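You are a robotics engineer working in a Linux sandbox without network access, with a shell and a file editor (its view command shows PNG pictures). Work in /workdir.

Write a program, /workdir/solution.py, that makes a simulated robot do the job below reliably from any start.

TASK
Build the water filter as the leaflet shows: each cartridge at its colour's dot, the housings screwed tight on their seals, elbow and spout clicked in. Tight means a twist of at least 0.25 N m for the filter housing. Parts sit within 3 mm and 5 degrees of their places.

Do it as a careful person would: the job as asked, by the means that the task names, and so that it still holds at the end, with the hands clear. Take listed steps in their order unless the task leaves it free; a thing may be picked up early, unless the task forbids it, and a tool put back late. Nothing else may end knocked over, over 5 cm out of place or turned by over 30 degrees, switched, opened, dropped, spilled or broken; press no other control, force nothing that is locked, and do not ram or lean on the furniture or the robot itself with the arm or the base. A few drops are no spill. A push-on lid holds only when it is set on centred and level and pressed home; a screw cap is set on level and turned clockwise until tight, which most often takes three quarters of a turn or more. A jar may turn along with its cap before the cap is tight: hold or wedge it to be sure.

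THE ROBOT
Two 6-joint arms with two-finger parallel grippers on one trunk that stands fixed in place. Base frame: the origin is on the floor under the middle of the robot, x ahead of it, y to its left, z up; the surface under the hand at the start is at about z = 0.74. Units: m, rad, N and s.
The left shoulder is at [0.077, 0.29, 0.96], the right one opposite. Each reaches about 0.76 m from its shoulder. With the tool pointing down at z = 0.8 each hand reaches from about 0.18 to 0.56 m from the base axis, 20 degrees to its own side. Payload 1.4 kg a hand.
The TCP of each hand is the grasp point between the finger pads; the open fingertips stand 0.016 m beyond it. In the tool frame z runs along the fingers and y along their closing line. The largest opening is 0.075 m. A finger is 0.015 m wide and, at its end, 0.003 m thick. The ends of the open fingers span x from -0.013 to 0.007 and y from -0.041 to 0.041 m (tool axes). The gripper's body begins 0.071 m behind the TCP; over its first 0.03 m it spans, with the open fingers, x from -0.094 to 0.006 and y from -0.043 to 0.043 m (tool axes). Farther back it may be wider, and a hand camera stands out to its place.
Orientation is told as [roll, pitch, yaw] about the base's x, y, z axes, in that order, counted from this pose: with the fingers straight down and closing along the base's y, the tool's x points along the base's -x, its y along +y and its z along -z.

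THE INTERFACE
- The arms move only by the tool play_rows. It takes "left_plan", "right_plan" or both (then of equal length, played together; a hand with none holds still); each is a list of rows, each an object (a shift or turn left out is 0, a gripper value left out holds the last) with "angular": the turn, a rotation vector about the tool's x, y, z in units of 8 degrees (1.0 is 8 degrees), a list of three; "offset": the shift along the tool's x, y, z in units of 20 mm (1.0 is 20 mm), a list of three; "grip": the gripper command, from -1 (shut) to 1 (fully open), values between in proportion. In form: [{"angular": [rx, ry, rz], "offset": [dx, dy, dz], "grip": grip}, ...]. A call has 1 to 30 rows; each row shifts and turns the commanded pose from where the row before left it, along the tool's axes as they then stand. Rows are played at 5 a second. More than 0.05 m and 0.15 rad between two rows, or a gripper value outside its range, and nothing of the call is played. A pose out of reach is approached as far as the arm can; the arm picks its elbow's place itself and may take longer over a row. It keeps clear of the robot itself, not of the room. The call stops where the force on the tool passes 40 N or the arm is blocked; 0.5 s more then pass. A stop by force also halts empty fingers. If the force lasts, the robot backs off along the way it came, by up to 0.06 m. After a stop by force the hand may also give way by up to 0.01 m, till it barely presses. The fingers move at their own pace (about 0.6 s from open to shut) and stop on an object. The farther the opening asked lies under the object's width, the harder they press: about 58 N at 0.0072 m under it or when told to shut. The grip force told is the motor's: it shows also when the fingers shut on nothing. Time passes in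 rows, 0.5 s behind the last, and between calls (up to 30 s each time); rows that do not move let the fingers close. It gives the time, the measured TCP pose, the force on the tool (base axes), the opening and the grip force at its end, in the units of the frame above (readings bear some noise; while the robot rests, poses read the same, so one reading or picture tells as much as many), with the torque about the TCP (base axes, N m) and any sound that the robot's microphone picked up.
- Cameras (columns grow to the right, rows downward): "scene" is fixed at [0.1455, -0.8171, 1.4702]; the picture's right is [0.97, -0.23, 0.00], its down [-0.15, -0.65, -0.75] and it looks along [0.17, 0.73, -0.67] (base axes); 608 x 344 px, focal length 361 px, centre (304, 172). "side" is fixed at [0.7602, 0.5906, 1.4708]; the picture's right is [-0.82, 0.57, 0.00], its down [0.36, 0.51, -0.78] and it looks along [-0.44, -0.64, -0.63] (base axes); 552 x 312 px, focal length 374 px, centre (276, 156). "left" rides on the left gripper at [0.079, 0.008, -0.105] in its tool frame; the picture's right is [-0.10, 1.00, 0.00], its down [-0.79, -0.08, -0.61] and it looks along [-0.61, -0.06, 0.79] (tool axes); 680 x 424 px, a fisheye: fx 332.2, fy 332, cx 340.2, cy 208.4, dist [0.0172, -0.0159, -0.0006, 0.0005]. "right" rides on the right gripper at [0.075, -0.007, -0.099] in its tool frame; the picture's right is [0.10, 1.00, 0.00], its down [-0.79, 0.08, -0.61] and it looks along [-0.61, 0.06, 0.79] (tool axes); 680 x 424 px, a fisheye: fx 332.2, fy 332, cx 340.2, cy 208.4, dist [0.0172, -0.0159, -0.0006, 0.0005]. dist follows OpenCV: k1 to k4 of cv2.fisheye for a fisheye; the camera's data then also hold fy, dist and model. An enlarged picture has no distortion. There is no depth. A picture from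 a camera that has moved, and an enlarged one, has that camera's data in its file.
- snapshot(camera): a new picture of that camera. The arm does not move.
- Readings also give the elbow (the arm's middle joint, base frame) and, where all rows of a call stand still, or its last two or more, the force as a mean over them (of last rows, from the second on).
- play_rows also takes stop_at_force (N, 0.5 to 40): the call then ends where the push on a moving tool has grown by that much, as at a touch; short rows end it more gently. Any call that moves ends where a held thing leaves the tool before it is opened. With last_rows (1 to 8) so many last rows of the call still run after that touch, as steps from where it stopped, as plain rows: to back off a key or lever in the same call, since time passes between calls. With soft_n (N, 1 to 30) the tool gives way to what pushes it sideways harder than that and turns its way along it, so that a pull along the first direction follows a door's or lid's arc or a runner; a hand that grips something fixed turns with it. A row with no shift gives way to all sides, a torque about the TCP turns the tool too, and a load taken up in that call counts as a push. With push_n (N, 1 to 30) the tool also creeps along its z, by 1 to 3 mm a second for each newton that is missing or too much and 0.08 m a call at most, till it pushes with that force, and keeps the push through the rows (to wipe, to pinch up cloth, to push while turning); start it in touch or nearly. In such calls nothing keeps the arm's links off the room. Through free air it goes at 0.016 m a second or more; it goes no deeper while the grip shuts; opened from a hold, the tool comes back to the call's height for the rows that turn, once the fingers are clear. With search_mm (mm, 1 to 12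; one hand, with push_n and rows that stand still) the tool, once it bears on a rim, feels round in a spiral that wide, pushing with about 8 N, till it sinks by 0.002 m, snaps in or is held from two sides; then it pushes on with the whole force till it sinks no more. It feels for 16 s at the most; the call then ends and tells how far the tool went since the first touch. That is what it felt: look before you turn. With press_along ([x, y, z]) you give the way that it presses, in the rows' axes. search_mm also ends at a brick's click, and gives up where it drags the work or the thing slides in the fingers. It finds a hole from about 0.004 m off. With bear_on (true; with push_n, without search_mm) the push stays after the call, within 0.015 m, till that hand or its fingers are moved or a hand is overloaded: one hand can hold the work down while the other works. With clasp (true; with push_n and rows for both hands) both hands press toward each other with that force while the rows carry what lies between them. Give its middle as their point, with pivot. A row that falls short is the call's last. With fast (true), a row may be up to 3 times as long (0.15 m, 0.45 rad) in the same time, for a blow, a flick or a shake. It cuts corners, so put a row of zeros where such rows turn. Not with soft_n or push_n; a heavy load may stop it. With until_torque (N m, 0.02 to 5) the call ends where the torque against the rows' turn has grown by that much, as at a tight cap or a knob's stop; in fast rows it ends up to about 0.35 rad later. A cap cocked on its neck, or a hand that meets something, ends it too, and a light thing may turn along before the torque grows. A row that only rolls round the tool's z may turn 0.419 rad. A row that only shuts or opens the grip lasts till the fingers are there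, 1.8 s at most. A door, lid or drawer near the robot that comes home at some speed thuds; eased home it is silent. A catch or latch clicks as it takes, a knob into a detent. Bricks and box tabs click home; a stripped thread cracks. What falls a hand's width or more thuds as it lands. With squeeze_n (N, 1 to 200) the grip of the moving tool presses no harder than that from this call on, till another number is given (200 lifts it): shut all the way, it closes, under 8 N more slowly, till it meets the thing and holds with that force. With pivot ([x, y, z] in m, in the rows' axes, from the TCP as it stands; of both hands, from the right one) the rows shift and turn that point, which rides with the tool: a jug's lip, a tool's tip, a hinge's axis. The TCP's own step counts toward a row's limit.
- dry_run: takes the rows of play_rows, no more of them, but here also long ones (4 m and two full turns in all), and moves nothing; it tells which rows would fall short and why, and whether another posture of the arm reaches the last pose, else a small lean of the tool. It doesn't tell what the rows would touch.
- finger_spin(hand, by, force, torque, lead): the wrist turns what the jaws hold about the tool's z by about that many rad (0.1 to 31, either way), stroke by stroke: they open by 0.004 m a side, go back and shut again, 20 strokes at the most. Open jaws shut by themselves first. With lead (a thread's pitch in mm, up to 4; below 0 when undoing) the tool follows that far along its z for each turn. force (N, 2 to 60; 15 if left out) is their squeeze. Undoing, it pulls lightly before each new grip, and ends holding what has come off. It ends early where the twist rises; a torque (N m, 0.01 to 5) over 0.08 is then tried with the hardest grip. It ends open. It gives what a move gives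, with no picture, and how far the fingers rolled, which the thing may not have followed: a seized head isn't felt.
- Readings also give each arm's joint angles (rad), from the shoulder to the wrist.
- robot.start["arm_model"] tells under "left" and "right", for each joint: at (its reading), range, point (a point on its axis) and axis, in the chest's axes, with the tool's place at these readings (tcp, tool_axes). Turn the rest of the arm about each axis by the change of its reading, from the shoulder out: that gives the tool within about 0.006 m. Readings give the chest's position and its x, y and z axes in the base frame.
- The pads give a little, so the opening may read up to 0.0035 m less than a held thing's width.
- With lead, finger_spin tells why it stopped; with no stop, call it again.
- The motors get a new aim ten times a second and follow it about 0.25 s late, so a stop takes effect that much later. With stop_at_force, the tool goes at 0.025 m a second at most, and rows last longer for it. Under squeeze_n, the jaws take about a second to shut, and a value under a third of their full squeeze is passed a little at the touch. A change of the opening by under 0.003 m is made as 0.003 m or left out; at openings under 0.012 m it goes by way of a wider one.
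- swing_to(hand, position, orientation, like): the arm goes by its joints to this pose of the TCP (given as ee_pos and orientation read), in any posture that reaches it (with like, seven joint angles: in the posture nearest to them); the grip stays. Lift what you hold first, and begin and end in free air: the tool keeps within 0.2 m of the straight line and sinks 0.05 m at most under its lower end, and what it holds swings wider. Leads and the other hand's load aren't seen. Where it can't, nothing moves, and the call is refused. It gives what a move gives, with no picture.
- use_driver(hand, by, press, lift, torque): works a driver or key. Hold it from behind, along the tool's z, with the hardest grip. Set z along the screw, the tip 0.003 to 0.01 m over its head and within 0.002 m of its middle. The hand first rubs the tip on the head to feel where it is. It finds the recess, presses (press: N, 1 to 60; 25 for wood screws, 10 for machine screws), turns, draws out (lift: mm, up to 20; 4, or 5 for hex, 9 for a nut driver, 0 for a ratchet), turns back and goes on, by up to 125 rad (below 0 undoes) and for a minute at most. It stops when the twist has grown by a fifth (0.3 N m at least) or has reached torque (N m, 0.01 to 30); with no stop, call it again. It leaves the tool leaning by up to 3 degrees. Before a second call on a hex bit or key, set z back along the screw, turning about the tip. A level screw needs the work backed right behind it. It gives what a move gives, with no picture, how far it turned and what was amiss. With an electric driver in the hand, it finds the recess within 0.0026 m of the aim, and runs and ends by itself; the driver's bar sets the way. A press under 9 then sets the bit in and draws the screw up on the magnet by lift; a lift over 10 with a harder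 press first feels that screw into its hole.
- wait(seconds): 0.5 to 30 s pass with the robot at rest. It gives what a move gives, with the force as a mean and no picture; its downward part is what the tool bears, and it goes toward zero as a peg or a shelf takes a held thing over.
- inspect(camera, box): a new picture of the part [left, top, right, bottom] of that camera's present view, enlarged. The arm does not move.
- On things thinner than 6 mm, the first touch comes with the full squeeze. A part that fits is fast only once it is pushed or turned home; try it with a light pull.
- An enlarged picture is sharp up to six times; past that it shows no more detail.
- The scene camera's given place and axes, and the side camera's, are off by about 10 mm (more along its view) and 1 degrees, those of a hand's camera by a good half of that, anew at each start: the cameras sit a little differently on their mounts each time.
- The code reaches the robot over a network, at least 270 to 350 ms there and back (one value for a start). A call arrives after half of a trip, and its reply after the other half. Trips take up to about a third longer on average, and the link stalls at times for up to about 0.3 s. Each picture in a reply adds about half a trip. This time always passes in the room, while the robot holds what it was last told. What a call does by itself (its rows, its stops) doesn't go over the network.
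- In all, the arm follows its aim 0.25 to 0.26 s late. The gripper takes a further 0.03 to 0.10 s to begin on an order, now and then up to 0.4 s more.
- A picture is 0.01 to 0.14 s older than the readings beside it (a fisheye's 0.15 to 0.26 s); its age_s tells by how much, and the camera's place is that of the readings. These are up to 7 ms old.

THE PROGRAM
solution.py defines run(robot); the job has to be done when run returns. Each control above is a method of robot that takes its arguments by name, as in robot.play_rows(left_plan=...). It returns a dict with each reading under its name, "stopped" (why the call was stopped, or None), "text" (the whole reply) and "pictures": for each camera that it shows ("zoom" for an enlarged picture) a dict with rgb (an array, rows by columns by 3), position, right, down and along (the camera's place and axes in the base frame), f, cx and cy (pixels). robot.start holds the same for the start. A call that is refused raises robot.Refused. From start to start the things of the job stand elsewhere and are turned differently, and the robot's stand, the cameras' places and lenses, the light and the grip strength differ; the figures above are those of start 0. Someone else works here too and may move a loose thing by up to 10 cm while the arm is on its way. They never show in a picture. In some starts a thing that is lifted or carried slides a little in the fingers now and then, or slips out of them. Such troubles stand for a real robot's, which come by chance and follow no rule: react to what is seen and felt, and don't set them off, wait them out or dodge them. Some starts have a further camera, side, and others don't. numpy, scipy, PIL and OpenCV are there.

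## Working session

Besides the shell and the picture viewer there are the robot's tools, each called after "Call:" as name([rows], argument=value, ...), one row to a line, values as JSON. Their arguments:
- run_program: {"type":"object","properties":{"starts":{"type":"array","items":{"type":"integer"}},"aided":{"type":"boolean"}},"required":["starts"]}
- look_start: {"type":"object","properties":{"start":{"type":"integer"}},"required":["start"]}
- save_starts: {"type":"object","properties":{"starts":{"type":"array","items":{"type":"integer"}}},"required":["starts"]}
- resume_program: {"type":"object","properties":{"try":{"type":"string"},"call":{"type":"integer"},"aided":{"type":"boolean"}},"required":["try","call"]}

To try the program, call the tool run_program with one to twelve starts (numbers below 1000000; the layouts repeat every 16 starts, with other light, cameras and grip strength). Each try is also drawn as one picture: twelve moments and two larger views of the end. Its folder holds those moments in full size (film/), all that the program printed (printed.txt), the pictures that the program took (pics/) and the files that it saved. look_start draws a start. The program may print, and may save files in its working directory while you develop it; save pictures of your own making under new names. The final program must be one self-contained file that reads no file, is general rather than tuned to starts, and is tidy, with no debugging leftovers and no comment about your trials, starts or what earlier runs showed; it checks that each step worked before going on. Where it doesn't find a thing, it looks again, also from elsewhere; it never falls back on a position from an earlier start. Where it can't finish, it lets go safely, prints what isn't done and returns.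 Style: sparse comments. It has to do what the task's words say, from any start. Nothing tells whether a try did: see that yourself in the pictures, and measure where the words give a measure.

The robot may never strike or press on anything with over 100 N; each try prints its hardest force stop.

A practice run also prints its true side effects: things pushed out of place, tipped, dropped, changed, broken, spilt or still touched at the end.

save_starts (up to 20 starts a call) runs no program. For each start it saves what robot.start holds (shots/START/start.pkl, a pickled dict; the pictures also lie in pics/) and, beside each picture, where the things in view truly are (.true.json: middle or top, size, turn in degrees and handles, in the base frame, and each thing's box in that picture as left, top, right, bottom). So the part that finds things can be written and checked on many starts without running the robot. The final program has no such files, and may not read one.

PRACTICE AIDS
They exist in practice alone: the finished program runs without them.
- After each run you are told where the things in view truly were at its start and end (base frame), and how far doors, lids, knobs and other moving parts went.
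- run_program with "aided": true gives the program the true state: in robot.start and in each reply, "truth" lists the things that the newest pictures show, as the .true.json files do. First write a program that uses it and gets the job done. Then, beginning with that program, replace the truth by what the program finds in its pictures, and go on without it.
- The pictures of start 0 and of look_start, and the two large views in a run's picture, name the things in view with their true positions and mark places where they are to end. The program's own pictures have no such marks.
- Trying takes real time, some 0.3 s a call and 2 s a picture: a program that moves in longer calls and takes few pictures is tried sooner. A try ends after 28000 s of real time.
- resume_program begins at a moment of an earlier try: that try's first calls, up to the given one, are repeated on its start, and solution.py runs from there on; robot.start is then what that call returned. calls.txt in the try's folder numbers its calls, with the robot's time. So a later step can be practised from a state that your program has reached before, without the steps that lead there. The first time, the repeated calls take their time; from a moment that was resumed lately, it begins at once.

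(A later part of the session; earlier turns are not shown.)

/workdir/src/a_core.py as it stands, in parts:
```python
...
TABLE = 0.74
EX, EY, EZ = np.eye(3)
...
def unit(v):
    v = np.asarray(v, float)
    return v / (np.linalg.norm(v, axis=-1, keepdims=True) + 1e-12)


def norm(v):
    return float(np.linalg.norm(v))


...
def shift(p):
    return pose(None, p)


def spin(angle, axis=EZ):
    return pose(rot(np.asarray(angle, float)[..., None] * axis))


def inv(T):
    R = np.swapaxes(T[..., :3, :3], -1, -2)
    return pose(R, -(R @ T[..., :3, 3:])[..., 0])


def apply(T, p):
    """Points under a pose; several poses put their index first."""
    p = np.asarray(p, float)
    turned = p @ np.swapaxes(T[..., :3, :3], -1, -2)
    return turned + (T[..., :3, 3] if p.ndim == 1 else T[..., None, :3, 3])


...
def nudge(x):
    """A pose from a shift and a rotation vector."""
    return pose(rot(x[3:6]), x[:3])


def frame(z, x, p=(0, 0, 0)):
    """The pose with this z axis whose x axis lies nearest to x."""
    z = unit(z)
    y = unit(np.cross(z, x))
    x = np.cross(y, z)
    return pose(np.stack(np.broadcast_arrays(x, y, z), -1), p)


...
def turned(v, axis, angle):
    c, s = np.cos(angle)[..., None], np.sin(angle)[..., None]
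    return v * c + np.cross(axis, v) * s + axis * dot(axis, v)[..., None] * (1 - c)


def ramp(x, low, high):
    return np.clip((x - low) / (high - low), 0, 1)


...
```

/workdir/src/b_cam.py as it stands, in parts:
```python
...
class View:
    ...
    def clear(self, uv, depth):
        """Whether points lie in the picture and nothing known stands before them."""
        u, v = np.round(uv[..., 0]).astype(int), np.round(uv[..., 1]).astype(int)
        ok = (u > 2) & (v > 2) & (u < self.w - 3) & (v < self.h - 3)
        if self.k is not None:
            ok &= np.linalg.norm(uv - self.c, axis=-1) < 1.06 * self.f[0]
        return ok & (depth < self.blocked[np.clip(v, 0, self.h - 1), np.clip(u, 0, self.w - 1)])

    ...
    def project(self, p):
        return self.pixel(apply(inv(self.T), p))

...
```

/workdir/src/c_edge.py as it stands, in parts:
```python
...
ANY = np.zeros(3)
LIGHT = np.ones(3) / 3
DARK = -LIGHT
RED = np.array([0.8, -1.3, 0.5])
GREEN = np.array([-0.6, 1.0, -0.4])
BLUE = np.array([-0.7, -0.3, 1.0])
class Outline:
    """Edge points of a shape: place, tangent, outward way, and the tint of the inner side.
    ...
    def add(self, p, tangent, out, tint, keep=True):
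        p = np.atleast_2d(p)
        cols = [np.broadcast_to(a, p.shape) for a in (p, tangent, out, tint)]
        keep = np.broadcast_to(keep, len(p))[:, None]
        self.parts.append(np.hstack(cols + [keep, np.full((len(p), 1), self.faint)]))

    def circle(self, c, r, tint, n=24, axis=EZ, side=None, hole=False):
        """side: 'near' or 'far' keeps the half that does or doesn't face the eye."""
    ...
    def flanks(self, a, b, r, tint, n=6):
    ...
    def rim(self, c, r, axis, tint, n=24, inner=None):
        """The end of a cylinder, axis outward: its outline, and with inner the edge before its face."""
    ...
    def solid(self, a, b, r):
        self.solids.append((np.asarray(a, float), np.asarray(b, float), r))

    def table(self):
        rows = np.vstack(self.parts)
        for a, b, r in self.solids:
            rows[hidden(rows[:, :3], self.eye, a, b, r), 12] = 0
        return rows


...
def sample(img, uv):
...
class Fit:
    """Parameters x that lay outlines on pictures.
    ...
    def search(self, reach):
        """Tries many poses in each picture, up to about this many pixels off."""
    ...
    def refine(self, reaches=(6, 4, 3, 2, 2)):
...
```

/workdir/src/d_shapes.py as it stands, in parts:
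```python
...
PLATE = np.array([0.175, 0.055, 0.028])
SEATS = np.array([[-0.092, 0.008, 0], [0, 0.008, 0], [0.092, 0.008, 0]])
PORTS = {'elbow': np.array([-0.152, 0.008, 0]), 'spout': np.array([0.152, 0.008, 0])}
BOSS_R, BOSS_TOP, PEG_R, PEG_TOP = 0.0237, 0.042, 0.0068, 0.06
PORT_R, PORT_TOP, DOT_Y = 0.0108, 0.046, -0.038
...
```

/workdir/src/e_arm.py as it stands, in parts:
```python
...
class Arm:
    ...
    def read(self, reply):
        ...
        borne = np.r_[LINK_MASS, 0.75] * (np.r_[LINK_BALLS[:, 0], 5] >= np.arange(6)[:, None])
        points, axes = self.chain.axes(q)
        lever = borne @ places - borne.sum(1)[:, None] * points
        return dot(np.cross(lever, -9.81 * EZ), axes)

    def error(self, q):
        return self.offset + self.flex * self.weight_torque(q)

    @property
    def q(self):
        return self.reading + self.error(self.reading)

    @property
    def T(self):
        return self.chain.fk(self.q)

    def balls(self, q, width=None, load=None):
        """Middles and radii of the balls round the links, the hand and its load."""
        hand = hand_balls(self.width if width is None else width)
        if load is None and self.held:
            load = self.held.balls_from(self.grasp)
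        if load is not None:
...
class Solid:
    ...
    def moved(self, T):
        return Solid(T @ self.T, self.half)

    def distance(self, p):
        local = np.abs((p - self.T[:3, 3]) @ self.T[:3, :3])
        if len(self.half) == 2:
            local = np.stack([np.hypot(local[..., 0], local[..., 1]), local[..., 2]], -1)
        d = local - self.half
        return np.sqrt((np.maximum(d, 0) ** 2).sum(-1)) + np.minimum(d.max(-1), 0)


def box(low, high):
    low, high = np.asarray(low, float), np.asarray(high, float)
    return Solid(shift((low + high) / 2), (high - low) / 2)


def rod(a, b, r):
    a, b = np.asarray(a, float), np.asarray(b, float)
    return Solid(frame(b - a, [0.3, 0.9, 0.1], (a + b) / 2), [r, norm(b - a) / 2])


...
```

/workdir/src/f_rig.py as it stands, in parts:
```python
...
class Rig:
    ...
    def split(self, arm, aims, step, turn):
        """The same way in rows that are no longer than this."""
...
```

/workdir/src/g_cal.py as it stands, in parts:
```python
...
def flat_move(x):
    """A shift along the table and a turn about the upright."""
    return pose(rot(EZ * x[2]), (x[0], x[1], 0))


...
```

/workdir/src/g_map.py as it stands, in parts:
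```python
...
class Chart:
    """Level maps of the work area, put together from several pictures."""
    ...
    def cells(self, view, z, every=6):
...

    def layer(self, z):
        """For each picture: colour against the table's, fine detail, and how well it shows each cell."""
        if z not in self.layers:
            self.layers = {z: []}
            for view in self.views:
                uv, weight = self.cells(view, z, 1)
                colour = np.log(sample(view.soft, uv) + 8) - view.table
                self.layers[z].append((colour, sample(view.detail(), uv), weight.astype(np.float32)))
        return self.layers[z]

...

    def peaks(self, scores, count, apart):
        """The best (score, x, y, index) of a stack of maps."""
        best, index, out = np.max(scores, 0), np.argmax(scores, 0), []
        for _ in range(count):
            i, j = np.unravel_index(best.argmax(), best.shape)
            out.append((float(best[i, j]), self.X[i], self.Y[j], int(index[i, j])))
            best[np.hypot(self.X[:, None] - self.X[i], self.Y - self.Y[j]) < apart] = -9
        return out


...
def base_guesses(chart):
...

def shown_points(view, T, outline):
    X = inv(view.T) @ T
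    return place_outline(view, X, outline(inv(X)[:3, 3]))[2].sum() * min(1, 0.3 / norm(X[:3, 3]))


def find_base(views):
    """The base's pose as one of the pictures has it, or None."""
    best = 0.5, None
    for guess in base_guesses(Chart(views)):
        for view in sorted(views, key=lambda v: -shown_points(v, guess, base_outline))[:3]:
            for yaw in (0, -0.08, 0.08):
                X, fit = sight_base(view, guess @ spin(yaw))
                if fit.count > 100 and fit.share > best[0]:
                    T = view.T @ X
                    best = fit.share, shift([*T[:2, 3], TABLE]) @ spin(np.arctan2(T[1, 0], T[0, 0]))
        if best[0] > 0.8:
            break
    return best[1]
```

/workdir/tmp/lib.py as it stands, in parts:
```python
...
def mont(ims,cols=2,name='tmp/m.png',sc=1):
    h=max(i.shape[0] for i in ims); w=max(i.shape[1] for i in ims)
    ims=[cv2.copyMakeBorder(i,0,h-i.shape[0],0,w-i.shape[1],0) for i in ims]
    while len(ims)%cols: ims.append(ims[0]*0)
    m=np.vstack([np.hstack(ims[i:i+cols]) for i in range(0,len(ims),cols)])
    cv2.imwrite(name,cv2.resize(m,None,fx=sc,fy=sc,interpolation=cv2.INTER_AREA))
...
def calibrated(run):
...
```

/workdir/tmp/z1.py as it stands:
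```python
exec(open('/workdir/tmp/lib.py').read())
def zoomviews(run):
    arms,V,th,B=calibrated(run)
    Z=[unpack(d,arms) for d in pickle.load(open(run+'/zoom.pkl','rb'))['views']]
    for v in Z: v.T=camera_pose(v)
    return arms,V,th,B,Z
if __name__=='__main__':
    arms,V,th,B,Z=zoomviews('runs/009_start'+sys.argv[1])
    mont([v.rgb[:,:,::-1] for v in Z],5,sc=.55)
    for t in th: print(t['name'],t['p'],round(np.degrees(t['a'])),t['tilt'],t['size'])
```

View /workdir/tmp/m.png

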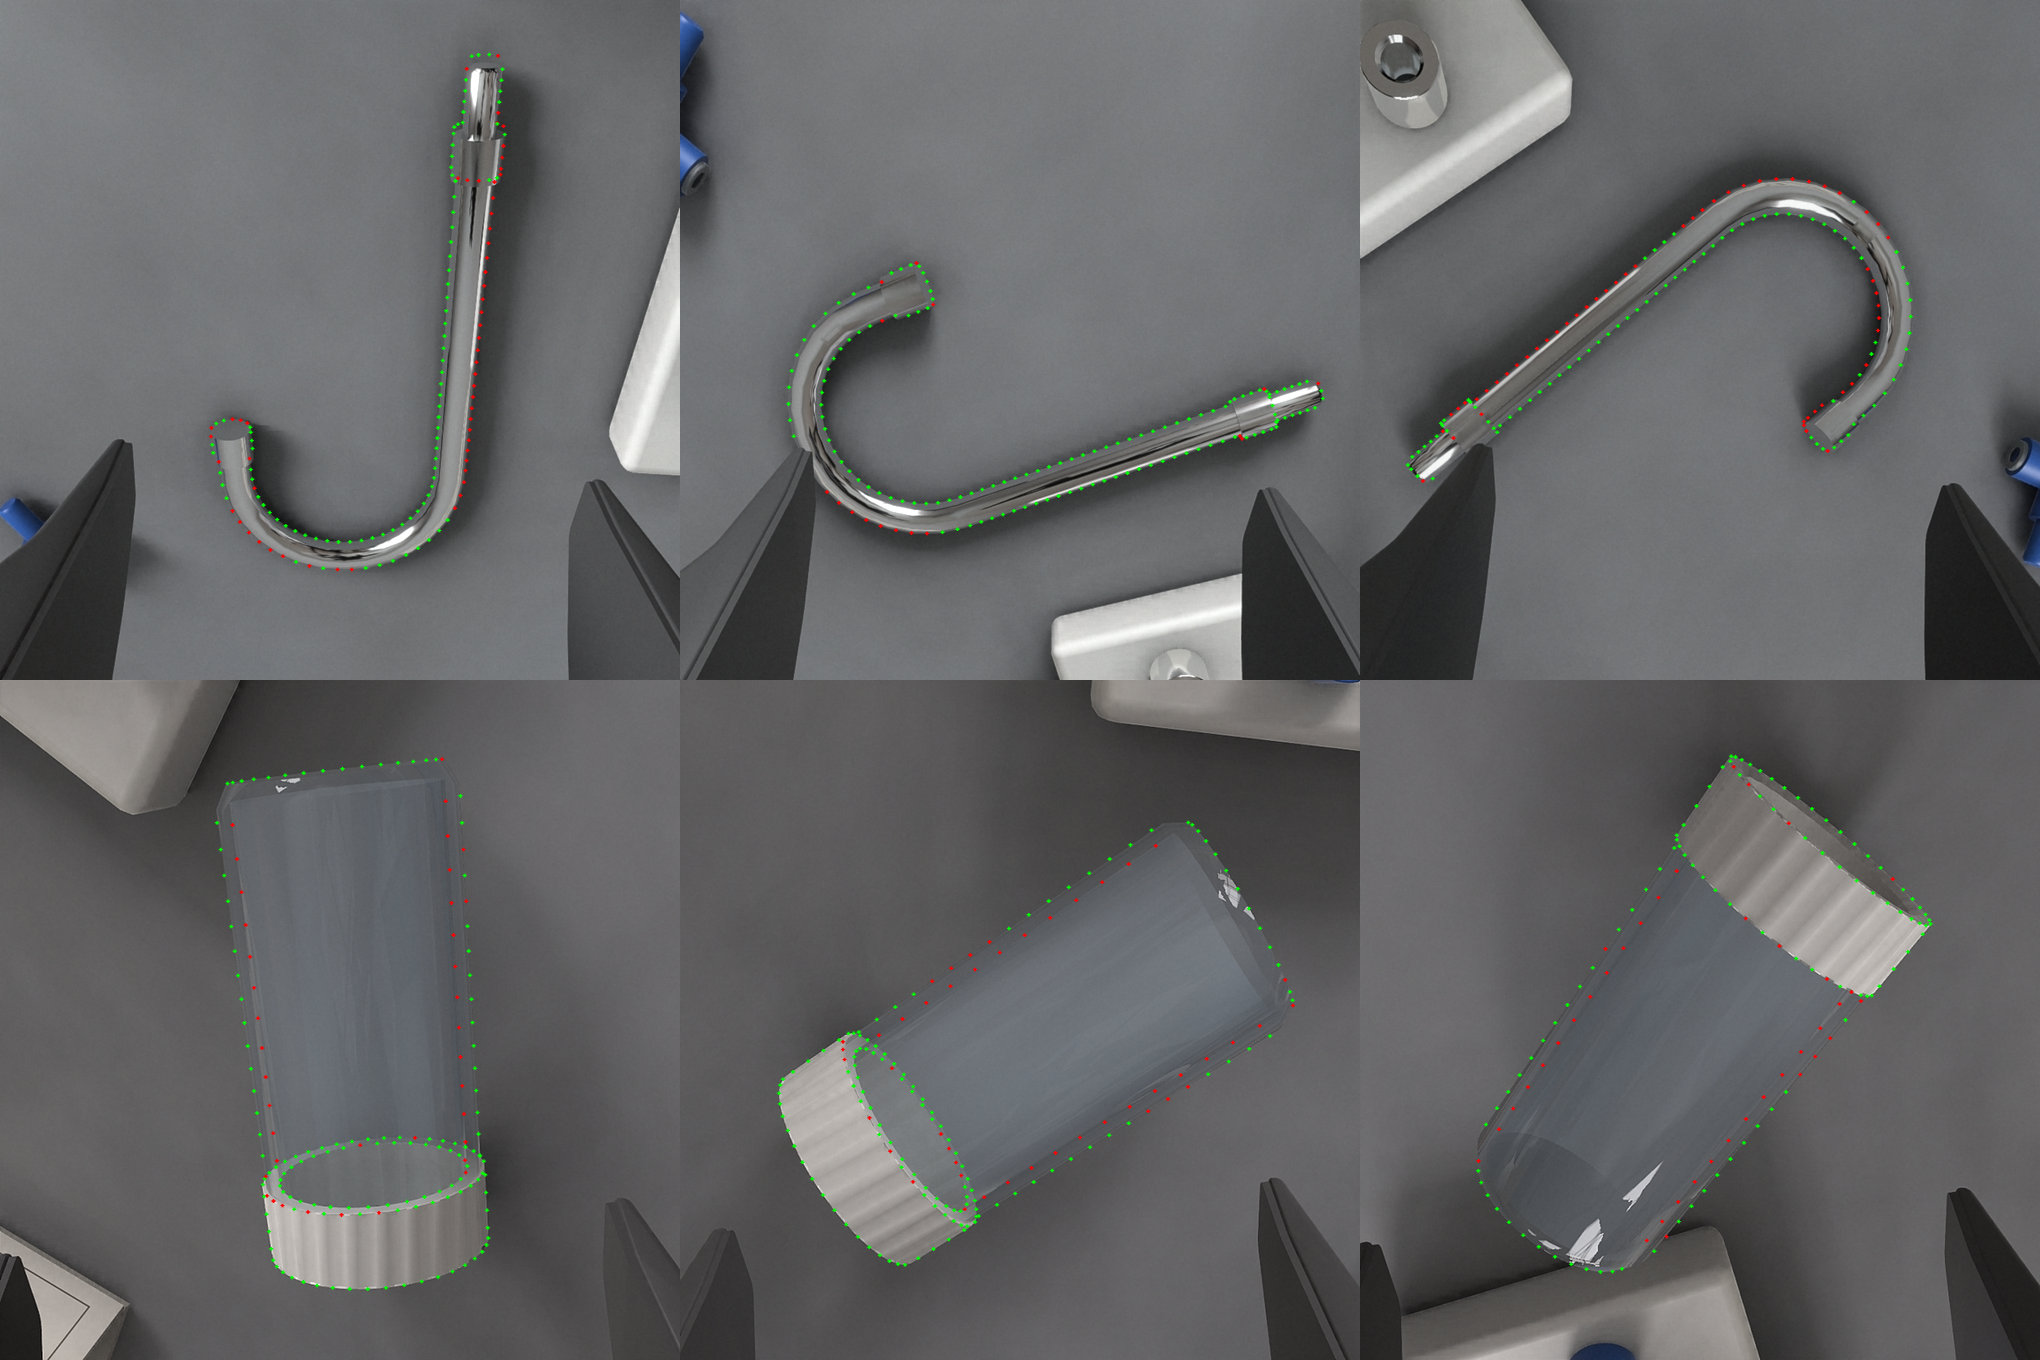

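```bash
cd /workdir && for k in seal cart; do python tmp/g7.py $k | tail -1 | cut -c1-200; done; cat > tmp/p2.py <<'E'
exec(open('/workdir/tmp/lib.py').read())
import glob
runs=sorted(glob.glob('runs/009_start*'))+sorted(glob.glob('runs/010_start*'))
for r in runs:
    arms,V,th,B=calibrated(r)
    print(r[-2:],'base',B[:2,3].round(2),round(np.degrees(np.arctan2(B[1,0],B[0,0]))),'|',' '.join(f"{t['name'].split()[0][:2]+t['name'].split()[-1][:2]}({t['p'][0]:.2f},{t['p'][1]:.2f},{np.degrees(t['a']):.0f}{'S' if 'hous' in t['name'] and abs(t['tilt']-90)>10 else ''})" for t in th if not any(k in t['name'] for k in('seal','base')) and abs(t['p'][1])<.7))
E
python tmp/p2.py
```

```text
0.961 {'ro': 28.53, 'ri': 24.52, 'h': 4.0, 'c': 0.3}
0.808 {'r': 18.93, 'h': 98.0, 'rc': 8.87, 'rh': 7.23, 'dc': 1.3}
16 base [0.55 0.07] -95 | whca(0.26,-0.46,0) blca(0.30,-0.31,11) grca(0.32,-0.45,47) fiho(0.28,0.15,-92) fiho(0.32,0.36,27) fiho(0.42,0.13,105) swsp(0.48,-0.24,-94) blel(0.42,-0.49,-125) wore(0.22,-0.05,-87) lele(0.74,-0.07,-92)
17 base [0.46 0.02] 130 | whca(0.21,-0.39,132) blca(0.30,-0.21,119) grca(0.29,-0.40,-4) fiho(0.24,0.22,-36) fiho(0.27,0.40,38) fiho(0.48,0.28,145) swsp(0.48,-0.27,-87) blel(0.39,-0.41,-105) wore(0.25,0.00,-92) lele(0.74,0.01,-92)
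18 base [ 0.49 -0.02] -90 | whca(0.25,-0.48,151) blca(0.24,-0.28,157) grca(0.39,-0.50,-150) fiho(0.20,0.17,90) fiho(0.24,0.31,-80S) fiho(0.35,0.15,-180) swsp(0.48,-0.29,-89) blel(0.44,-0.38,-62) lele(0.70,-0.07,-93) wore(0.25,-0.10,-95)
19 base [0.47 0.01] 60 | whca(0.30,-0.29,-7) blca(0.26,-0.19,58) grca(0.37,-0.34,-100) fiho(0.25,0.25,-169) fiho(0.31,0.38,-13) fiho(0.47,0.27,-91) swsp(0.46,-0.24,-89) blel(0.57,-0.37,-122) wore(0.25,-0.01,-83) lele(0.72,0.01,-90)
20 base [0.48 0.05] -89 | whca(0.45,-0.34,118) blca(0.36,-0.19,-150) grca(0.35,-0.33,12) fiho(0.35,0.33,27) fiho(0.49,0.49,94) fiho(0.50,0.31,20) swsp(0.55,-0.20,-94) blel(0.56,-0.31,-119) wore(0.35,-0.02,-90) lele(0.71,0.14,-91)
21 base [ 0.57 -0.04] -105 | whca(0.34,-0.44,53) blca(0.34,-0.26,109) grca(0.42,-0.39,95) fiho(0.29,0.20,-3) fiho(0.51,0.33,-39) fiho(0.44,0.19,-140) swsp(0.50,-0.30,-91) blel(0.50,-0.44,-59) wore(0.31,-0.07,-94) lele(0.79,-0.02,-91)
22 base [0.51 0.07] -83 | whca(0.41,-0.19,-138) blca(0.32,-0.14,-134) grca(0.39,-0.28,10) fiho(0.33,0.27,-32) fiho(0.53,0.50,-102) fiho(0.58,0.36,-163) swsp(0.58,-0.21,-98) blel(0.58,-0.31,-117) wore(0.36,0.05,-101) lele(0.85,0.19,-90)
23 base [ 0.42 -0.04] -88 | whca(0.29,-0.34,-26) blca(0.27,-0.26,-157) grca(0.28,-0.49,156) fiho(0.28,0.24,138) fiho(0.34,0.36,2) fiho(0.48,0.21,-139) swsp(0.46,-0.32,-84) blel(0.55,-0.43,-56) wore(0.31,-0.04,-90) lele(0.76,0.01,-79)
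24 base [0.53 0.05] -73 | whca(0.45,-0.37,-100) blca(0.34,-0.23,46) grca(0.43,-0.52,-36) fiho(0.32,0.22,-16) fiho(0.42,0.41,4) fiho(0.59,0.31,166) swsp(0.66,-0.30,-75) blel(0.51,-0.32,-101) wore(0.35,-0.05,-74) lele(0.81,0.01,-92)
25 base [0.45 0.17] 76 | whca(0.33,-0.28,-66) blca(0.31,-0.16,-53) grca(0.41,-0.28,-155) fiho(0.29,0.35,104) fiho(0.29,0.52,-83) fiho(0.47,0.51,47) swsp(0.52,-0.14,-75) blel(0.57,-0.26,-102) wore(0.28,0.07,-95) lele(0.73,0.18,-100)
26 base [0.59 0.03] 103 | whca(0.35,-0.18,-41) blca(0.43,-0.13,-95) grca(0.36,-0.26,-137) fiho(0.35,0.27,49) fiho(0.41,0.45,-86) fiho(0.53,0.34,100) swsp(0.58,-0.25,-90) blel(0.45,-0.32,-75) wore(0.41,0.04,-99) lele(0.83,-0.02,-96)
27 base [0.55 0.1 ] 92 | whca(0.32,-0.28,-137) blca(0.32,-0.14,-152) grca(0.42,-0.38,92) fiho(0.25,0.29,-138) fiho(0.43,0.46,-36) fiho(0.43,0.31,-92) swsp(0.50,-0.17,-95) blel(0.39,-0.29,-67) wore(0.30,0.09,-62) lele(0.74,0.12,-87)
28 base [ 0.56 -0.09] 122 | whca(0.36,-0.44,83) blca(0.40,-0.35,-158) grca(0.44,-0.53,98) fiho(0.33,0.12,-38) fiho(0.55,0.26,-19) fiho(0.48,0.15,8) swsp(0.59,-0.34,-91) blel(0.66,-0.43,-78) wore(0.32,-0.09,-92) lele(0.83,-0.16,-87)
29 base [ 0.48 -0.01] -107 | whca(0.31,-0.19,118) blca(0.26,-0.28,-0) grca(0.44,-0.51,173) fiho(0.28,0.21,-151) fiho(0.37,0.39,149) fiho(0.58,0.24,170) swsp(0.51,-0.29,-88) blel(0.53,-0.42,-88) wore(0.29,-0.02,-85) lele(0.74,-0.04,-95)
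30 base [ 0.47 -0.02] 118 | whca(0.31,-0.27,-73) blca(0.24,-0.26,74) grca(0.47,-0.51,-167) fiho(0.28,0.26,162) fiho(0.42,0.37,-165) fiho(0.51,0.23,-36) swsp(0.50,-0.32,-89) blel(0.30,-0.36,-84) wore(0.24,-0.08,-93) lele(0.74,-0.06,-88)
31 base [ 0.39 -0.09] -85 | whca(0.27,-0.37,177) blca(0.22,-0.34,-84) grca(0.36,-0.55,15) fiho(0.26,0.24,24) fiho(0.42,0.34,-107) fiho(0.45,0.19,15) swsp(0.55,-0.37,-94) blel(0.47,-0.47,-87) wore(0.26,-0.10,-85) lele(0.66,0.01,-89) tame(0.78,0.70,-71)
```

```bash
cd /workdir && cat > tmp/p3.py <<'E'
exec(open('/workdir/tmp/lib.py').read())
ims=[]
for r in('runs/010_start31','runs/009_start20'):
    arms,V,th,B=calibrated(r); t=[t for t in th if t['name']=='leaflet'][0]
    T=shift(t['p'])@spin(t['a']); P=np.array([[x,y,z] for x in(-.21,.21) for y,z in((-.0965,-.1325),(.0965,.1325))])
    P=np.vstack([np.linspace(P[a],P[b],20) for a,b in((0,1),(1,3),(3,2),(2,0))])
    W=apply(T,P)
    for v in sorted(V,key=lambda v:-v.clear(v.project(W),0).sum())[:2]:
        im=v.rgb[:,:,::-1].copy()
        for p in v.project(W): cv2.circle(im,(int(p[0]),int(p[1])),1,(0,0,255),-1)
        ims.append(im)
mont(ims,2)
E
python tmp/p3.py
```

```text
(no output)
```

View /workdir/tmp/m.png

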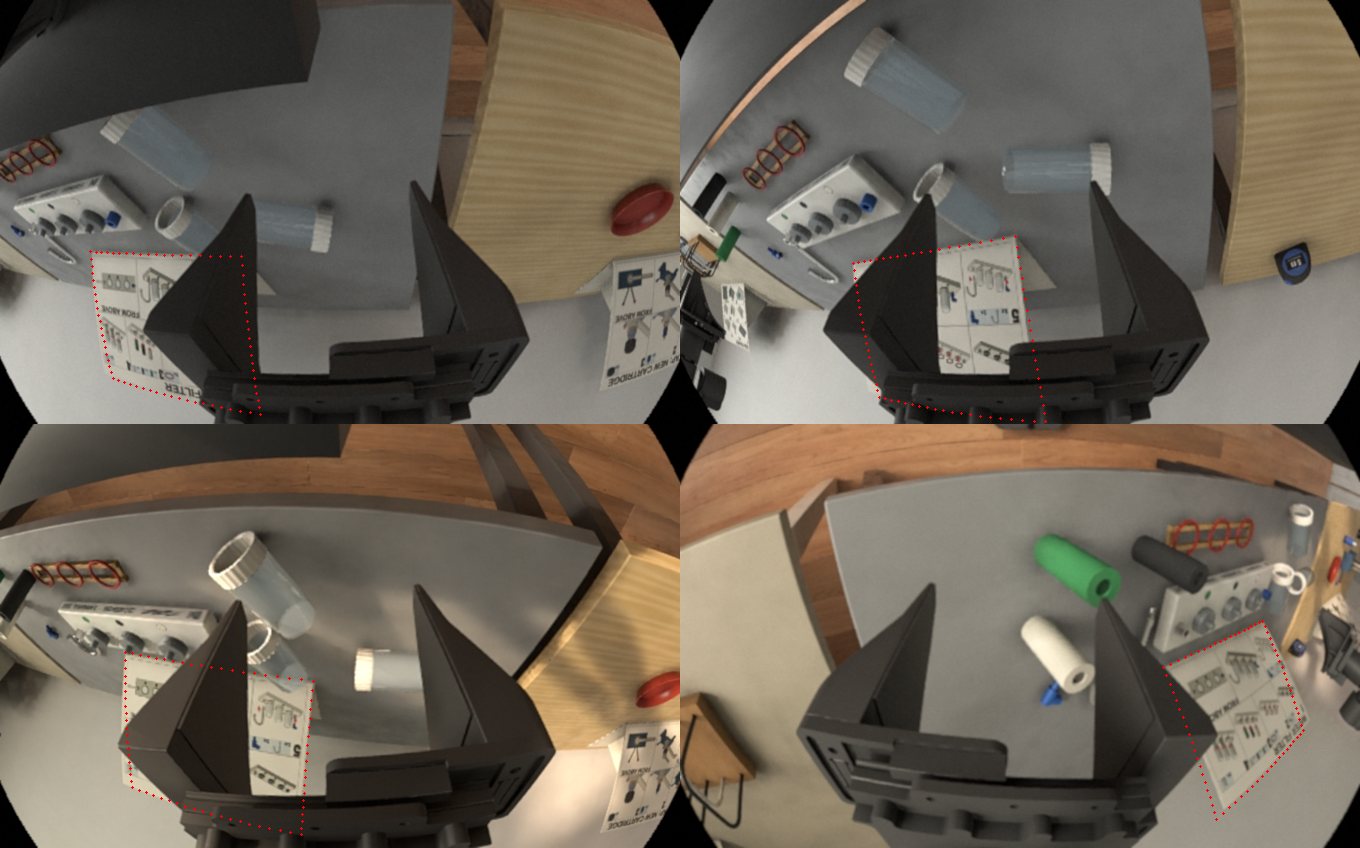

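```bash
cd /workdir && cat > src/e_parts.py <<'E'


# ---------------------------------------------------------------- the things

LOOKS = {
    'red': lambda c, d: ramp(c @ RED, 0.25, 0.7),
    'green': lambda c, d: ramp(c @ GREEN, 0.2, 0.5),
    'blue': lambda c, d: ramp(c @ BLUE, 0.3, 0.7),
    'white': lambda c, d: ramp(c.min(-1), 0.05, 0.4),
    'black': lambda c, d: ramp(-c.max(-1), 0.15, 0.6),
    'clear': lambda c, d: ramp(c @ BLUE, 0.02, 0.12) * ramp(-c @ BLUE, -0.6, -0.4),
    'wood': lambda c, d: ramp(c[..., 0] - c[..., 2], 0.3, 0.6),
    'busy': lambda c, d: ramp(d, 0.008, 0.035)}


def upright(z=0.0):
    return shift([0, 0, TABLE + z])


def lying(middle, height, side=1, slope=0.0):
    """On its side, with this point of it over the origin."""
    return upright(height) @ spin(side * np.pi / 2, EX) @ spin(slope, EX) @ shift(-np.asarray(middle, float))


def pinches(point, closing, along, angles, depth):
    """Tool poses that close along one axis at a point; at angle 0 the fingers point against along."""
    tool = frame(-np.asarray(along, float), np.cross(closing, -np.asarray(along, float)), point)
    return tool @ spin(np.radians(angles), EY) @ shift([0.002, 0, -depth])


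class Thing:
    """Something in the room: T is its pose, or None while it isn't known.

    rests: the poses in which it can lie at the origin, each with the angle after which it looks the same.
    signs: how its solids look in a level map.
    """
    solids, rests, signs, reach = [], [], [], 0.03

    def __init__(self, name):
        self.name, self.T, self.placed = name, None, False

    def levels(self, rest):
        return [(look, round(float((rest @ solids[0].T)[2, 3]), 2), solids) for look, solids in self.signs]


class Leaflet(Thing):
    SLOPE, WIDE, LONG = 0.63, 0.21, 0.327
    CARD = spin(SLOPE, EY)
    solids = [box([0, -WIDE, 0], [0.004, WIDE, LONG]).moved(CARD), box([0.07, -WIDE, 0], [0.2, WIDE, 0.09])]
    rests, reach = [(upright(), 2 * np.pi)], 0.22

    def levels(self, rest):
        return [('white', 0.75, [box([0.004, -self.WIDE, 0], [0.05, self.WIDE, 0.05])])]

    def outline(self, eye):
        o, t = Outline(eye), np.linspace(0.02, 0.98, 40)[:, None]
        up = self.CARD[:3, 2]
        o.add(EY * self.WIDE * (2 * t - 1), EY, -up, LIGHT)
        for side in (1, -1):
            o.add(side * self.WIDE * EY + up * self.LONG * t[:24], up, side * EY, ANY)
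        return o.table()


class Rest(Thing):
    HALF = np.array([0.125, 0.019, 0.009])
    solids = [box(-HALF * [1, 1, 0], HALF)]
    rests, reach = [(upright(), np.pi)], 0.13
    signs = [('wood', [box([-0.125, y, 0.003], [0.125, y + 0.009, 0.013]) for y in (-0.019, 0.01)])]

    def outline(self, eye):
        o, wood = Outline(eye), np.array([1.0, 0, -1])
        for y, side in ((0.019, 1), (0.01, -1), (-0.01, 1), (-0.019, -1)):
            z = 0.001 if side * (eye[1] - y) > 0 else 0.0085
            o.add([[x, y, z] for x in np.linspace(-0.11, 0.11, 16)], EX, side * EY, wood)
            for end in (1, -1):
                z = 0.001 if end * eye[0] > 0.125 else 0.0085
                o.add([[0.125 * end, y - side * d, z] for d in (0.002, 0.004)], EY, end * EX, wood)
        return o.table()


class Part(Thing):
    """A thing to fit: its z axis points up once it is in place, from its lower end."""
    round, squeeze = True, 200

    def balls_from(self, grasp):
        return np.hstack([apply(inv(grasp), self.balls[:, :3]), self.balls[:, 3:]])


def ball_ring(z, radius, r, n):
    a = np.arange(n) * 2 * np.pi / n
    return np.stack(np.broadcast_arrays((radius - r) * np.cos(a), (radius - r) * np.sin(a), z, r), 1)


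def ball_row(a, b, r):
    places = np.linspace(a, b, int(norm(np.subtract(b, a)) / (1.3 * r)) + 2)
    return np.hstack([places, np.full((len(places), 1), r)])


class Seal(Part):
    OUTER, INNER, HIGH = 0.0285, 0.0245, 0.004
    balls = ball_ring(HIGH / 2, OUTER, 0.002, 16)
    solids = [rod(a[:3], b[:3], 0.002) for a, b in zip(balls, np.roll(balls, 1, 0))]
    rests, signs = [(upright(0.009), 0), (upright(), 0)], [('red', solids)]

    def outline(self, eye):
        o = Outline(eye)
        o.rim(EZ * (self.HIGH - 0.0003), self.OUTER, EZ, RED, 40)
        o.rim(EZ * 0.0003, self.OUTER, -EZ, RED, 40)
        for z, side in zip((self.HIGH - 0.0003, 0.0003), ('near', 'far') if eye[2] > 0 else ('far', 'near')):
            o.circle(EZ * z, self.INNER, RED, 40, EZ, side, hole=True)
        return o.table()


class Cartridge(Part):
    RADIUS, LONG = 0.0189, 0.098
    solids = [rod(0 * EZ, LONG * EZ, RADIUS)]
    balls = np.vstack([ball_row(EZ * RADIUS, EZ * (LONG - RADIUS), RADIUS), ball_ring(0.006, RADIUS, 0.006, 6),
                       ball_ring(LONG - 0.006, RADIUS, 0.006, 6)])
    rests, reach = [(upright(), 0), (lying(EZ * LONG / 2, RADIUS), np.pi)], 0.055

    def __init__(self, colour):
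        super().__init__(colour + ' cartridge')
        self.colour, self.tint = colour, {'white': LIGHT, 'black': DARK, 'green': GREEN}[colour]

    def levels(self, rest):
        return [(self.colour, z, self.solids) for z in ((0.77, 0.83) if rest[2, 2] > 0.5 else (0.76,))]

    def outline(self, eye):
        o, tint = Outline(eye), self.tint if self.colour == 'green' else ANY
        o.flanks(0 * EZ, EZ * self.LONG, self.RADIUS, tint, 16)
        for z, axis in ((0, -EZ), (self.LONG, EZ)):
            o.rim(EZ * z, self.RADIUS, axis, tint, 28, ANY)
            if unit(eye - EZ * z) @ axis > 0.3:
                o.circle(EZ * z, 0.0087, ANY, 14)
        return o.table()


class Housing(Part):
    COLLAR, COLLAR_TOP, RADIUS, LONG = 0.0292, 0.02, 0.028, 0.117
    solids = [rod(EZ * COLLAR_TOP, EZ * LONG, RADIUS), rod(0 * EZ, EZ * COLLAR_TOP, COLLAR)]
    balls = np.vstack([ball_row(EZ * COLLAR, EZ * (LONG - RADIUS), RADIUS), ball_ring(0.008, COLLAR, 0.008, 8),
                       ball_ring(LONG - 0.009, RADIUS, 0.009, 8)])
    rests = [(lying(EZ * LONG / 2, 0.0287, slope=-0.012), 2 * np.pi), (upright(), 0),
             (upright(LONG) @ spin(np.pi, EX), 0)]
    reach = 0.07

    def levels(self, rest):
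        if abs(rest[2, 2]) < 0.5:
            return [('clear', 0.77, self.solids[:1]), ('white', 0.77, self.solids[1:])]
        return [('clear', 0.77, self.solids), ('clear', 0.83, self.solids)]

    def outline(self, eye):
        o, top = Outline(eye), EZ * self.COLLAR_TOP
        o.rim(0 * EZ, self.COLLAR, -EZ, ANY, 36, ANY)
        o.rim(top, self.COLLAR, EZ, LIGHT, 36, ANY)
        o.flanks(0 * EZ, top, self.COLLAR, ANY, 4)
        o.solid(EZ * 0.001, top, self.COLLAR - 0.002)
        if unit(eye - top)[2] > 0.2:
            o.circle(top, 0.0247, ANY, 20)
        o.faint = True
        o.flanks(top, EZ * 0.112, self.RADIUS, ANY, 18)
        if unit(eye - EZ * self.LONG)[2] > 0.55:
            o.rim(EZ * 0.112, self.RADIUS, EZ, ANY, 28)
        else:
            o.rim(EZ * self.LONG, 0.0248, EZ, ANY, 28)
        return o.table()


STEM_R, STEM_LONG = 0.005, 0.018


class Elbow(Part):
    RADIUS, LONG, BRANCH, OUTLET = 0.008, 0.046, 0.037, 0.022
    solids = [rod(EZ * STEM_LONG, EZ * LONG, RADIUS), rod(0 * EZ, EZ * STEM_LONG, STEM_R),
              rod(EZ * BRANCH, [OUTLET + 0.002, 0, BRANCH], RADIUS)]
    balls = np.vstack([ball_row(EZ * STEM_R, EZ * STEM_LONG, STEM_R), ball_row(EZ * 0.025, EZ * 0.039, RADIUS),
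                       ball_row([0.008, 0, BRANCH], [0.017, 0, BRANCH], RADIUS)])
    rests, signs = [(lying([0.008, 0, 0.023], 0.008, 1), 2 * np.pi),
                    (lying([0.008, 0, 0.023], 0.008, -1), 2 * np.pi)], [('blue', solids)]
    round = False

    def outline(self, eye):
        o, fork, r = Outline(eye), EZ * self.BRANCH, self.RADIUS
        for a, b, radius, n in ((EZ * 0.0015, EZ * STEM_LONG, STEM_R, 8), (EZ * STEM_LONG, EZ * 0.045, r, 10),
                                (fork + EX * 0.003, fork + EX * self.OUTLET, r, 8)):
            o.flanks(a, b, radius, BLUE, n)
            o.solid(a, b, radius - 0.0003)
        o.solid(fork, fork + EX * (self.OUTLET + 0.002), 0.006)
        o.rim(0 * EZ, 0.0038, -EZ, BLUE, 12)
        o.rim(EZ * STEM_LONG, r, -EZ, BLUE, 16)
        o.rim(EZ * self.LONG, 0.006, EZ, BLUE, 14)
        o.rim(fork + EX * self.OUTLET, r, EX, BLUE, 16)
        return o.table()


class Spout(Part):
    TUBE, COLLAR, BEND, STRAIGHT = 0.006, 0.0075, 0.042, 0.141
    ARC = EX * BEND + EZ * STRAIGHT + turned(-EX * BEND, EY, np.linspace(0, np.pi, 25)[:, None].ravel())
    NOZZLE = EX * 2 * BEND + EZ * np.array([[0.12], [0.131]])
    PIECES = [(EZ * 0.03, EZ * STRAIGHT, TUBE), (EZ * 0.001, EZ * STEM_LONG, STEM_R), (EZ * STEM_LONG, EZ * 0.03, COLLAR),
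              (NOZZLE[0], NOZZLE[1], COLLAR), (NOZZLE[1], ARC[-1], TUBE), *zip(ARC[:-1:4], ARC[4::4], [TUBE] * 6)]
    solids = [rod(*piece) for piece in PIECES]
    balls = np.vstack([ball_row(EZ * STEM_R, EZ * STEM_LONG, STEM_R), ball_row(EZ * 0.025, EZ * STRAIGHT, COLLAR),
                       np.c_[ARC[2::2], [TUBE] * 12], np.c_[NOZZLE + EZ * 0.004, [COLLAR] * 2]])
    rests, signs = [(lying([0.042, 0, 0.095], 0.007, 1, -0.01), 2 * np.pi),
                    (lying([0.042, 0, 0.095], 0.007, -1, 0.01), 2 * np.pi)], [('busy', solids)]
    round, reach = False, 0.11

    def outline(self, eye):
        o = Outline(eye)
        for z in (STEM_LONG, 0.03):
            o.circle(EZ * z, self.COLLAR, ANY, 12, side='near')
        o.faint = True
        for (a, b, r), n in zip(self.PIECES, (24, 8, 4, 3, 2)):
            o.flanks(a, b, r, ANY, n)
            o.solid(a, b, r - 0.0005)
        for a, b in zip(self.ARC[:-1], self.ARC[1:]):
            o.flanks(a, b, self.TUBE, ANY, 1)
        o.rim(0 * EZ, 0.004, -EZ, ANY, 12)
        o.rim(self.NOZZLE[0], self.COLLAR, -EZ, ANY, 12)
        return o.table()


class Base(Thing):
    solids = ([box(-PLATE * [1, 1, 0], PLATE)] + [rod(p, p + EZ * PORT_TOP, PORT_R) for p in PORTS.values()]
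              + [rod(p, p + EZ * z, r) for p in SEATS for z, r in ((BOSS_TOP, BOSS_R), (PEG_TOP, PEG_R))])
    outline = staticmethod(base_outline)
E
python - <<'E'
s=open('/workdir/src/g_map.py').read()
a=s.index("    def layer(self"); b=s.index("    def peaks(")
s=s[:a]+'''    def level(self, z):
        """For each look: how much the pictures agree that a cell at this height has it."""
        if z not in self.layers:
            sums, total = dict.fromkeys(LOOKS, 0), 0.15
            for view in self.views:
                uv, weight = self.cells(view, z, 1)
                shown = weight > 0
                total = total + weight
                if shown.any():
                    colour = np.log(sample(view.soft, uv[shown]) + 8) - view.table
                    detail = sample(view.detail(), uv[shown])
                    for name, look in LOOKS.items():
                        part = weight.copy()
                        part[shown] *= look(colour, detail)
                        sums[name] = sums[name] + part
            self.layers[z] = {name: (s / total).astype(np.float32) for name, s in sums.items()}
        return self.layers[z]

    def match(self, thing, T):
        """For each cell: how well the maps agree with the thing standing there as T has it at the origin."""
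        n = int(thing.reach / self.STEP) + 8
        s, score = np.arange(-n, n + 1) * self.STEP, 1.0
        levels = thing.levels(T)
        for look, z, solids in levels:
            p = np.stack(np.broadcast_arrays(s[:, None], s, z), -1)
            p[..., 2] = z if abs(T[2, 2]) > 0.5 and len(levels) > 1 else (T @ solids[0].T)[2, 3]
            d = np.min([solid.moved(T).distance(p) for solid in solids], 0)
            core, ring = (d < 0.001).astype(np.float32), ((d > 0.004) & (d < 0.018)).astype(np.float32)
            fit = cv2.filter2D(self.level(z)[look], -1, core / core.sum() - ring / ring.sum(),
                               borderType=cv2.BORDER_CONSTANT)
            score = score * np.maximum(fit, 0) ** (1 / len(levels))
        return score

    def guesses(self, thing, count, allowed=1.0):
        """The likeliest poses of a thing, for each way in which it can lie."""
        out = []
        for rest, period in thing.rests:
            poses = spin(np.arange(0, period + 1e-6 * (period == 0), 0.01 / thing.reach)) @ rest
            best, index = np.zeros((2, len(self.X), len(self.Y)), np.float32)
            for k, T in enumerate(poses):
                score = self.match(thing, T) * allowed
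                index[score > best] = k
                best = np.maximum(best, score)
            for _ in range(count):
                i, j = np.unravel_index(best.argmax(), best.shape)
                out.append((float(best[i, j]), shift([self.X[i], self.Y[j], 0]) @ poses[int(index[i, j])]))
                best[np.hypot(self.X[:, None] - self.X[i], self.Y - self.Y[j]) < 0.03] = -1
        return sorted(out, key=lambda guess: -guess[0])


'''+s[s.index("def shown_points"):]
s=s.replace("    for guess in base_guesses(Chart(views)):","    guesses = Chart(views).guesses(Base('base'), 4)\n    for guess in [T @ spin(flip) for _, T in guesses for flip in (0, np.pi)]:")
s+='''

def sight(thing, view, T, spread, reach=8):
    """A fit of one picture that moves a lying thing along the table; the rest is the camera's error."""
    middle = shift(apply(T, thing.middle))
    before, after = inv(view.T) @ middle, inv(middle) @ T
    fit = Fit([(view, thing.outline, lambda x: before @ nudge(x) @ after)],
              [spread, spread, 0.0012, 0.006, 0.006, min(spread / thing.reach, 0.15)])
    return fit.search(reach).search(reach / 2).refine((2, 2))


def locate(thing, views, T, spread=0.004, most=4):
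    """Where several pictures have a thing that lies about at T, and how well they show it there."""
    shown = np.array([shown_points(view, T, thing.outline) for view in views])
    best = [views[k] for k in np.argsort(-shown)[:most] if shown[k] > max(0.35 * shown.max(), 8)]
    if not best:
        return 0.0, T
    fits = [sight(thing, view, T, spread) for view in best]
    x, share = np.array([fit.x for fit in fits]), np.array([fit.share for fit in fits])
    weight = share ** 4 + 1e-9
    for _ in range(3):
        mean = weight @ x / weight.sum()
        agree = 1 / (1 + (np.linalg.norm((x - mean) * [1, 1, 0, 0, 0, thing.reach], axis=1) / 0.004) ** 4)
        weight = share ** 4 * agree + 1e-9
    middle = shift(apply(T, thing.middle))
    return float(np.mean(share * agree)), middle @ flat_move(mean[[0, 1, 5]]) @ inv(middle) @ T
'''
open('/workdir/src/g_map.py','w').write(s)
s=open('/workdir/src/e_parts.py').read()
s=s.replace('''    outline = staticmethod(base_outline)
''','''    rests, signs, reach = [(upright(), np.pi)], [('white', solids[:1])], 0.185
    outline = staticmethod(base_outline)

    def levels(self, rest):
        return [('white', 0.77, self.solids[:1])]
''').replace('''    def levels(self, rest):
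        return [(look, round''','''    @property
    def middle(self):
        return apply(inv(self.rests[0][0]), [0, 0, self.rests[0][0][2, 3]])

    def levels(self, rest):
        return [(look, round''')
open('/workdir/src/e_parts.py','w').write(s)
E
cat > tmp/d1.py <<'E'
exec(open('/workdir/tmp/lib.py').read())
runs=sorted(glob.glob('runs/009_start*'))+sorted(glob.glob('runs/010_start*'))
K=[(Seal('seal'),'seal',3),(Rest('rest'),'rest',1),(Cartridge('white'),'white',1),(Cartridge('black'),'black',1),(Cartridge('green'),'green',1),(Housing('h'),'housing',3),(Elbow('e'),'elbow',1),(Spout('s'),'spout',1),(Leaflet('l'),'leaflet',1)]
out=[]
for r in runs[int(sys.argv[1]):int(sys.argv[2])]:
    arms,V,th,B=calibrated(r); t0=time.time(); C=Chart(V); line=r[-2:]
    for thing,key,n in K:
        ts=[t for t in th if key in t['name'] and abs(t['p'][1])<.7]; t1=time.time()
        res=[]
        for s,T in C.guesses(thing,n+2)[:n+4]:
            q,T2=locate(thing,V,T)
            m=apply(T2,thing.middle) if key!='leaflet' else apply(T2,[.0965,0,0])
            e=min(norm((m-t['p'])[:2]) for t in ts); res.append((s,q,e,T2))
        res.sort(key=lambda a:-a[0]*a[1])
        line+=f"\n  {key:8s}{time.time()-t1:.1f} "+' '.join(f"[{s:.2f} {q:.2f} {e*1000:.0f}]" for s,q,e,_ in res[:n+3])
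    print(line,round(time.time()-t0,1),flush=True)
E
python tmp/d1.py 0 3
```

```text
16
  seal    1.6 [0.39 0.96 3] [0.37 0.93 3] [0.34 0.90 2] [0.21 0.21 12] [0.12 0.22 7] [0.14 0.17 9]
  rest    0.5 [0.41 0.61 4] [0.34 0.43 35] [0.33 0.43 24]
  white   1.9 [0.43 0.23 493] [0.51 0.17 521] [0.44 0.11 610] [0.24 0.20 731]
  black   0.5 [0.54 0.91 3] [0.48 0.16 38] [0.33 0.21 228] [0.49 0.12 737]
  green   0.5 [0.66 0.88 4] [0.40 0.19 28] [0.35 0.19 13] [0.32 0.10 59]
  housing 1.1 [0.35 0.69 1] [0.33 0.75 1] [0.32 0.71 2] [0.24 0.17 146] [0.22 0.10 211] [0.20 0.06 176]
  elbow   0.7 [0.66 0.79 3] [0.62 0.35 10] [0.31 0.34 1245] [0.34 0.30 32]
  spout   2.8 [0.66 0.46 3] [0.39 0.40 205] [0.39 0.29 221] [0.39 0.21 360]
  leaflet 1.0 [0.44 0.25 202] [0.44 0.14 316] [0.44 0.08 325] 10.5
17
  seal    1.4 [0.45 0.97 1] [0.43 0.99 1] [0.44 0.95 1] [0.17 0.31 3] [0.16 0.24 0] [0.15 0.19 6]
  rest    0.5 [0.39 0.58 1] [0.32 0.39 30] [0.34 0.35 36]
  white   1.6 [0.49 0.41 527] [0.44 0.25 449] [0.46 0.17 416] [0.28 0.20 494]
  black   0.4 [0.53 0.90 1] [0.48 0.28 32] [0.57 0.20 615] [0.52 0.17 587]
  green   0.4 [0.65 0.87 1] [0.41 0.15 33] [0.42 0.13 22] [0.26 0.11 75]
  housing 1.0 [0.52 0.50 3] [0.45 0.48 3] [0.34 0.19 2] [0.24 0.16 12] [0.20 0.19 91] [0.21 0.16 349]
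  elbow   0.6 [0.73 0.89 2] [0.66 0.52 16] [0.38 0.38 28] [0.34 0.24 27]
  spout   2.5 [0.55 0.46 1] [0.42 0.42 334] [0.42 0.34 241] [0.41 0.27 375]
  leaflet 1.0 [0.40 0.33 267] [0.39 0.26 230] [0.39 0.11 374] 9.3
18
  seal    1.3 [0.42 1.00 1] [0.38 0.99 1] [0.35 0.75 0] [0.18 0.32 3] [0.18 0.24 6] [0.20 0.21 3]
  rest    0.5 [0.36 0.44 1] [0.31 0.42 30] [0.28 0.34 57]
  white   1.5 [0.54 0.26 605] [0.60 0.22 672] [0.51 0.22 436] [0.27 0.20 677]
  black   0.4 [0.47 0.85 1] [0.48 0.19 27] [0.50 0.18 158] [0.44 0.17 59]
  green   0.4 [0.64 0.91 1] [0.49 0.15 21] [0.28 0.16 79] [0.39 0.10 54]
  housing 1.0 [0.42 0.55 0] [0.14 0.56 3] [0.15 0.19 157] [0.18 0.15 14] [0.18 0.15 58] [0.14 0.14 5]
  elbow   0.6 [0.65 0.86 1] [0.61 0.21 11] [0.29 0.37 26] [0.25 0.21 29]
  spout   2.5 [0.59 0.38 1] [0.43 0.43 394] [0.42 0.32 339] [0.41 0.32 366]
  leaflet 1.0 [0.51 0.35 177] [0.49 0.31 190] [0.50 0.27 171] 9.2
```

```bash
cd /workdir && cat > tmp/p4.py <<'E'
exec(open('/workdir/tmp/lib.py').read())
ims=[]
for r in('runs/009_start17','runs/009_start18'):
    arms,V,th,B=calibrated(r); C=Chart(V)
    for z,ks in((.75,('white','busy','wood')),(.77,('white','clear','black')),(.83,('white','clear','black'))):
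        ims.append((np.stack([C.level(z)[k] for k in ks],-1)[::-1,::-1,::-1]*255).astype(np.uint8))
mont(ims,3,sc=1.4)
E
python tmp/p4.py
```

```text
(no output)
```

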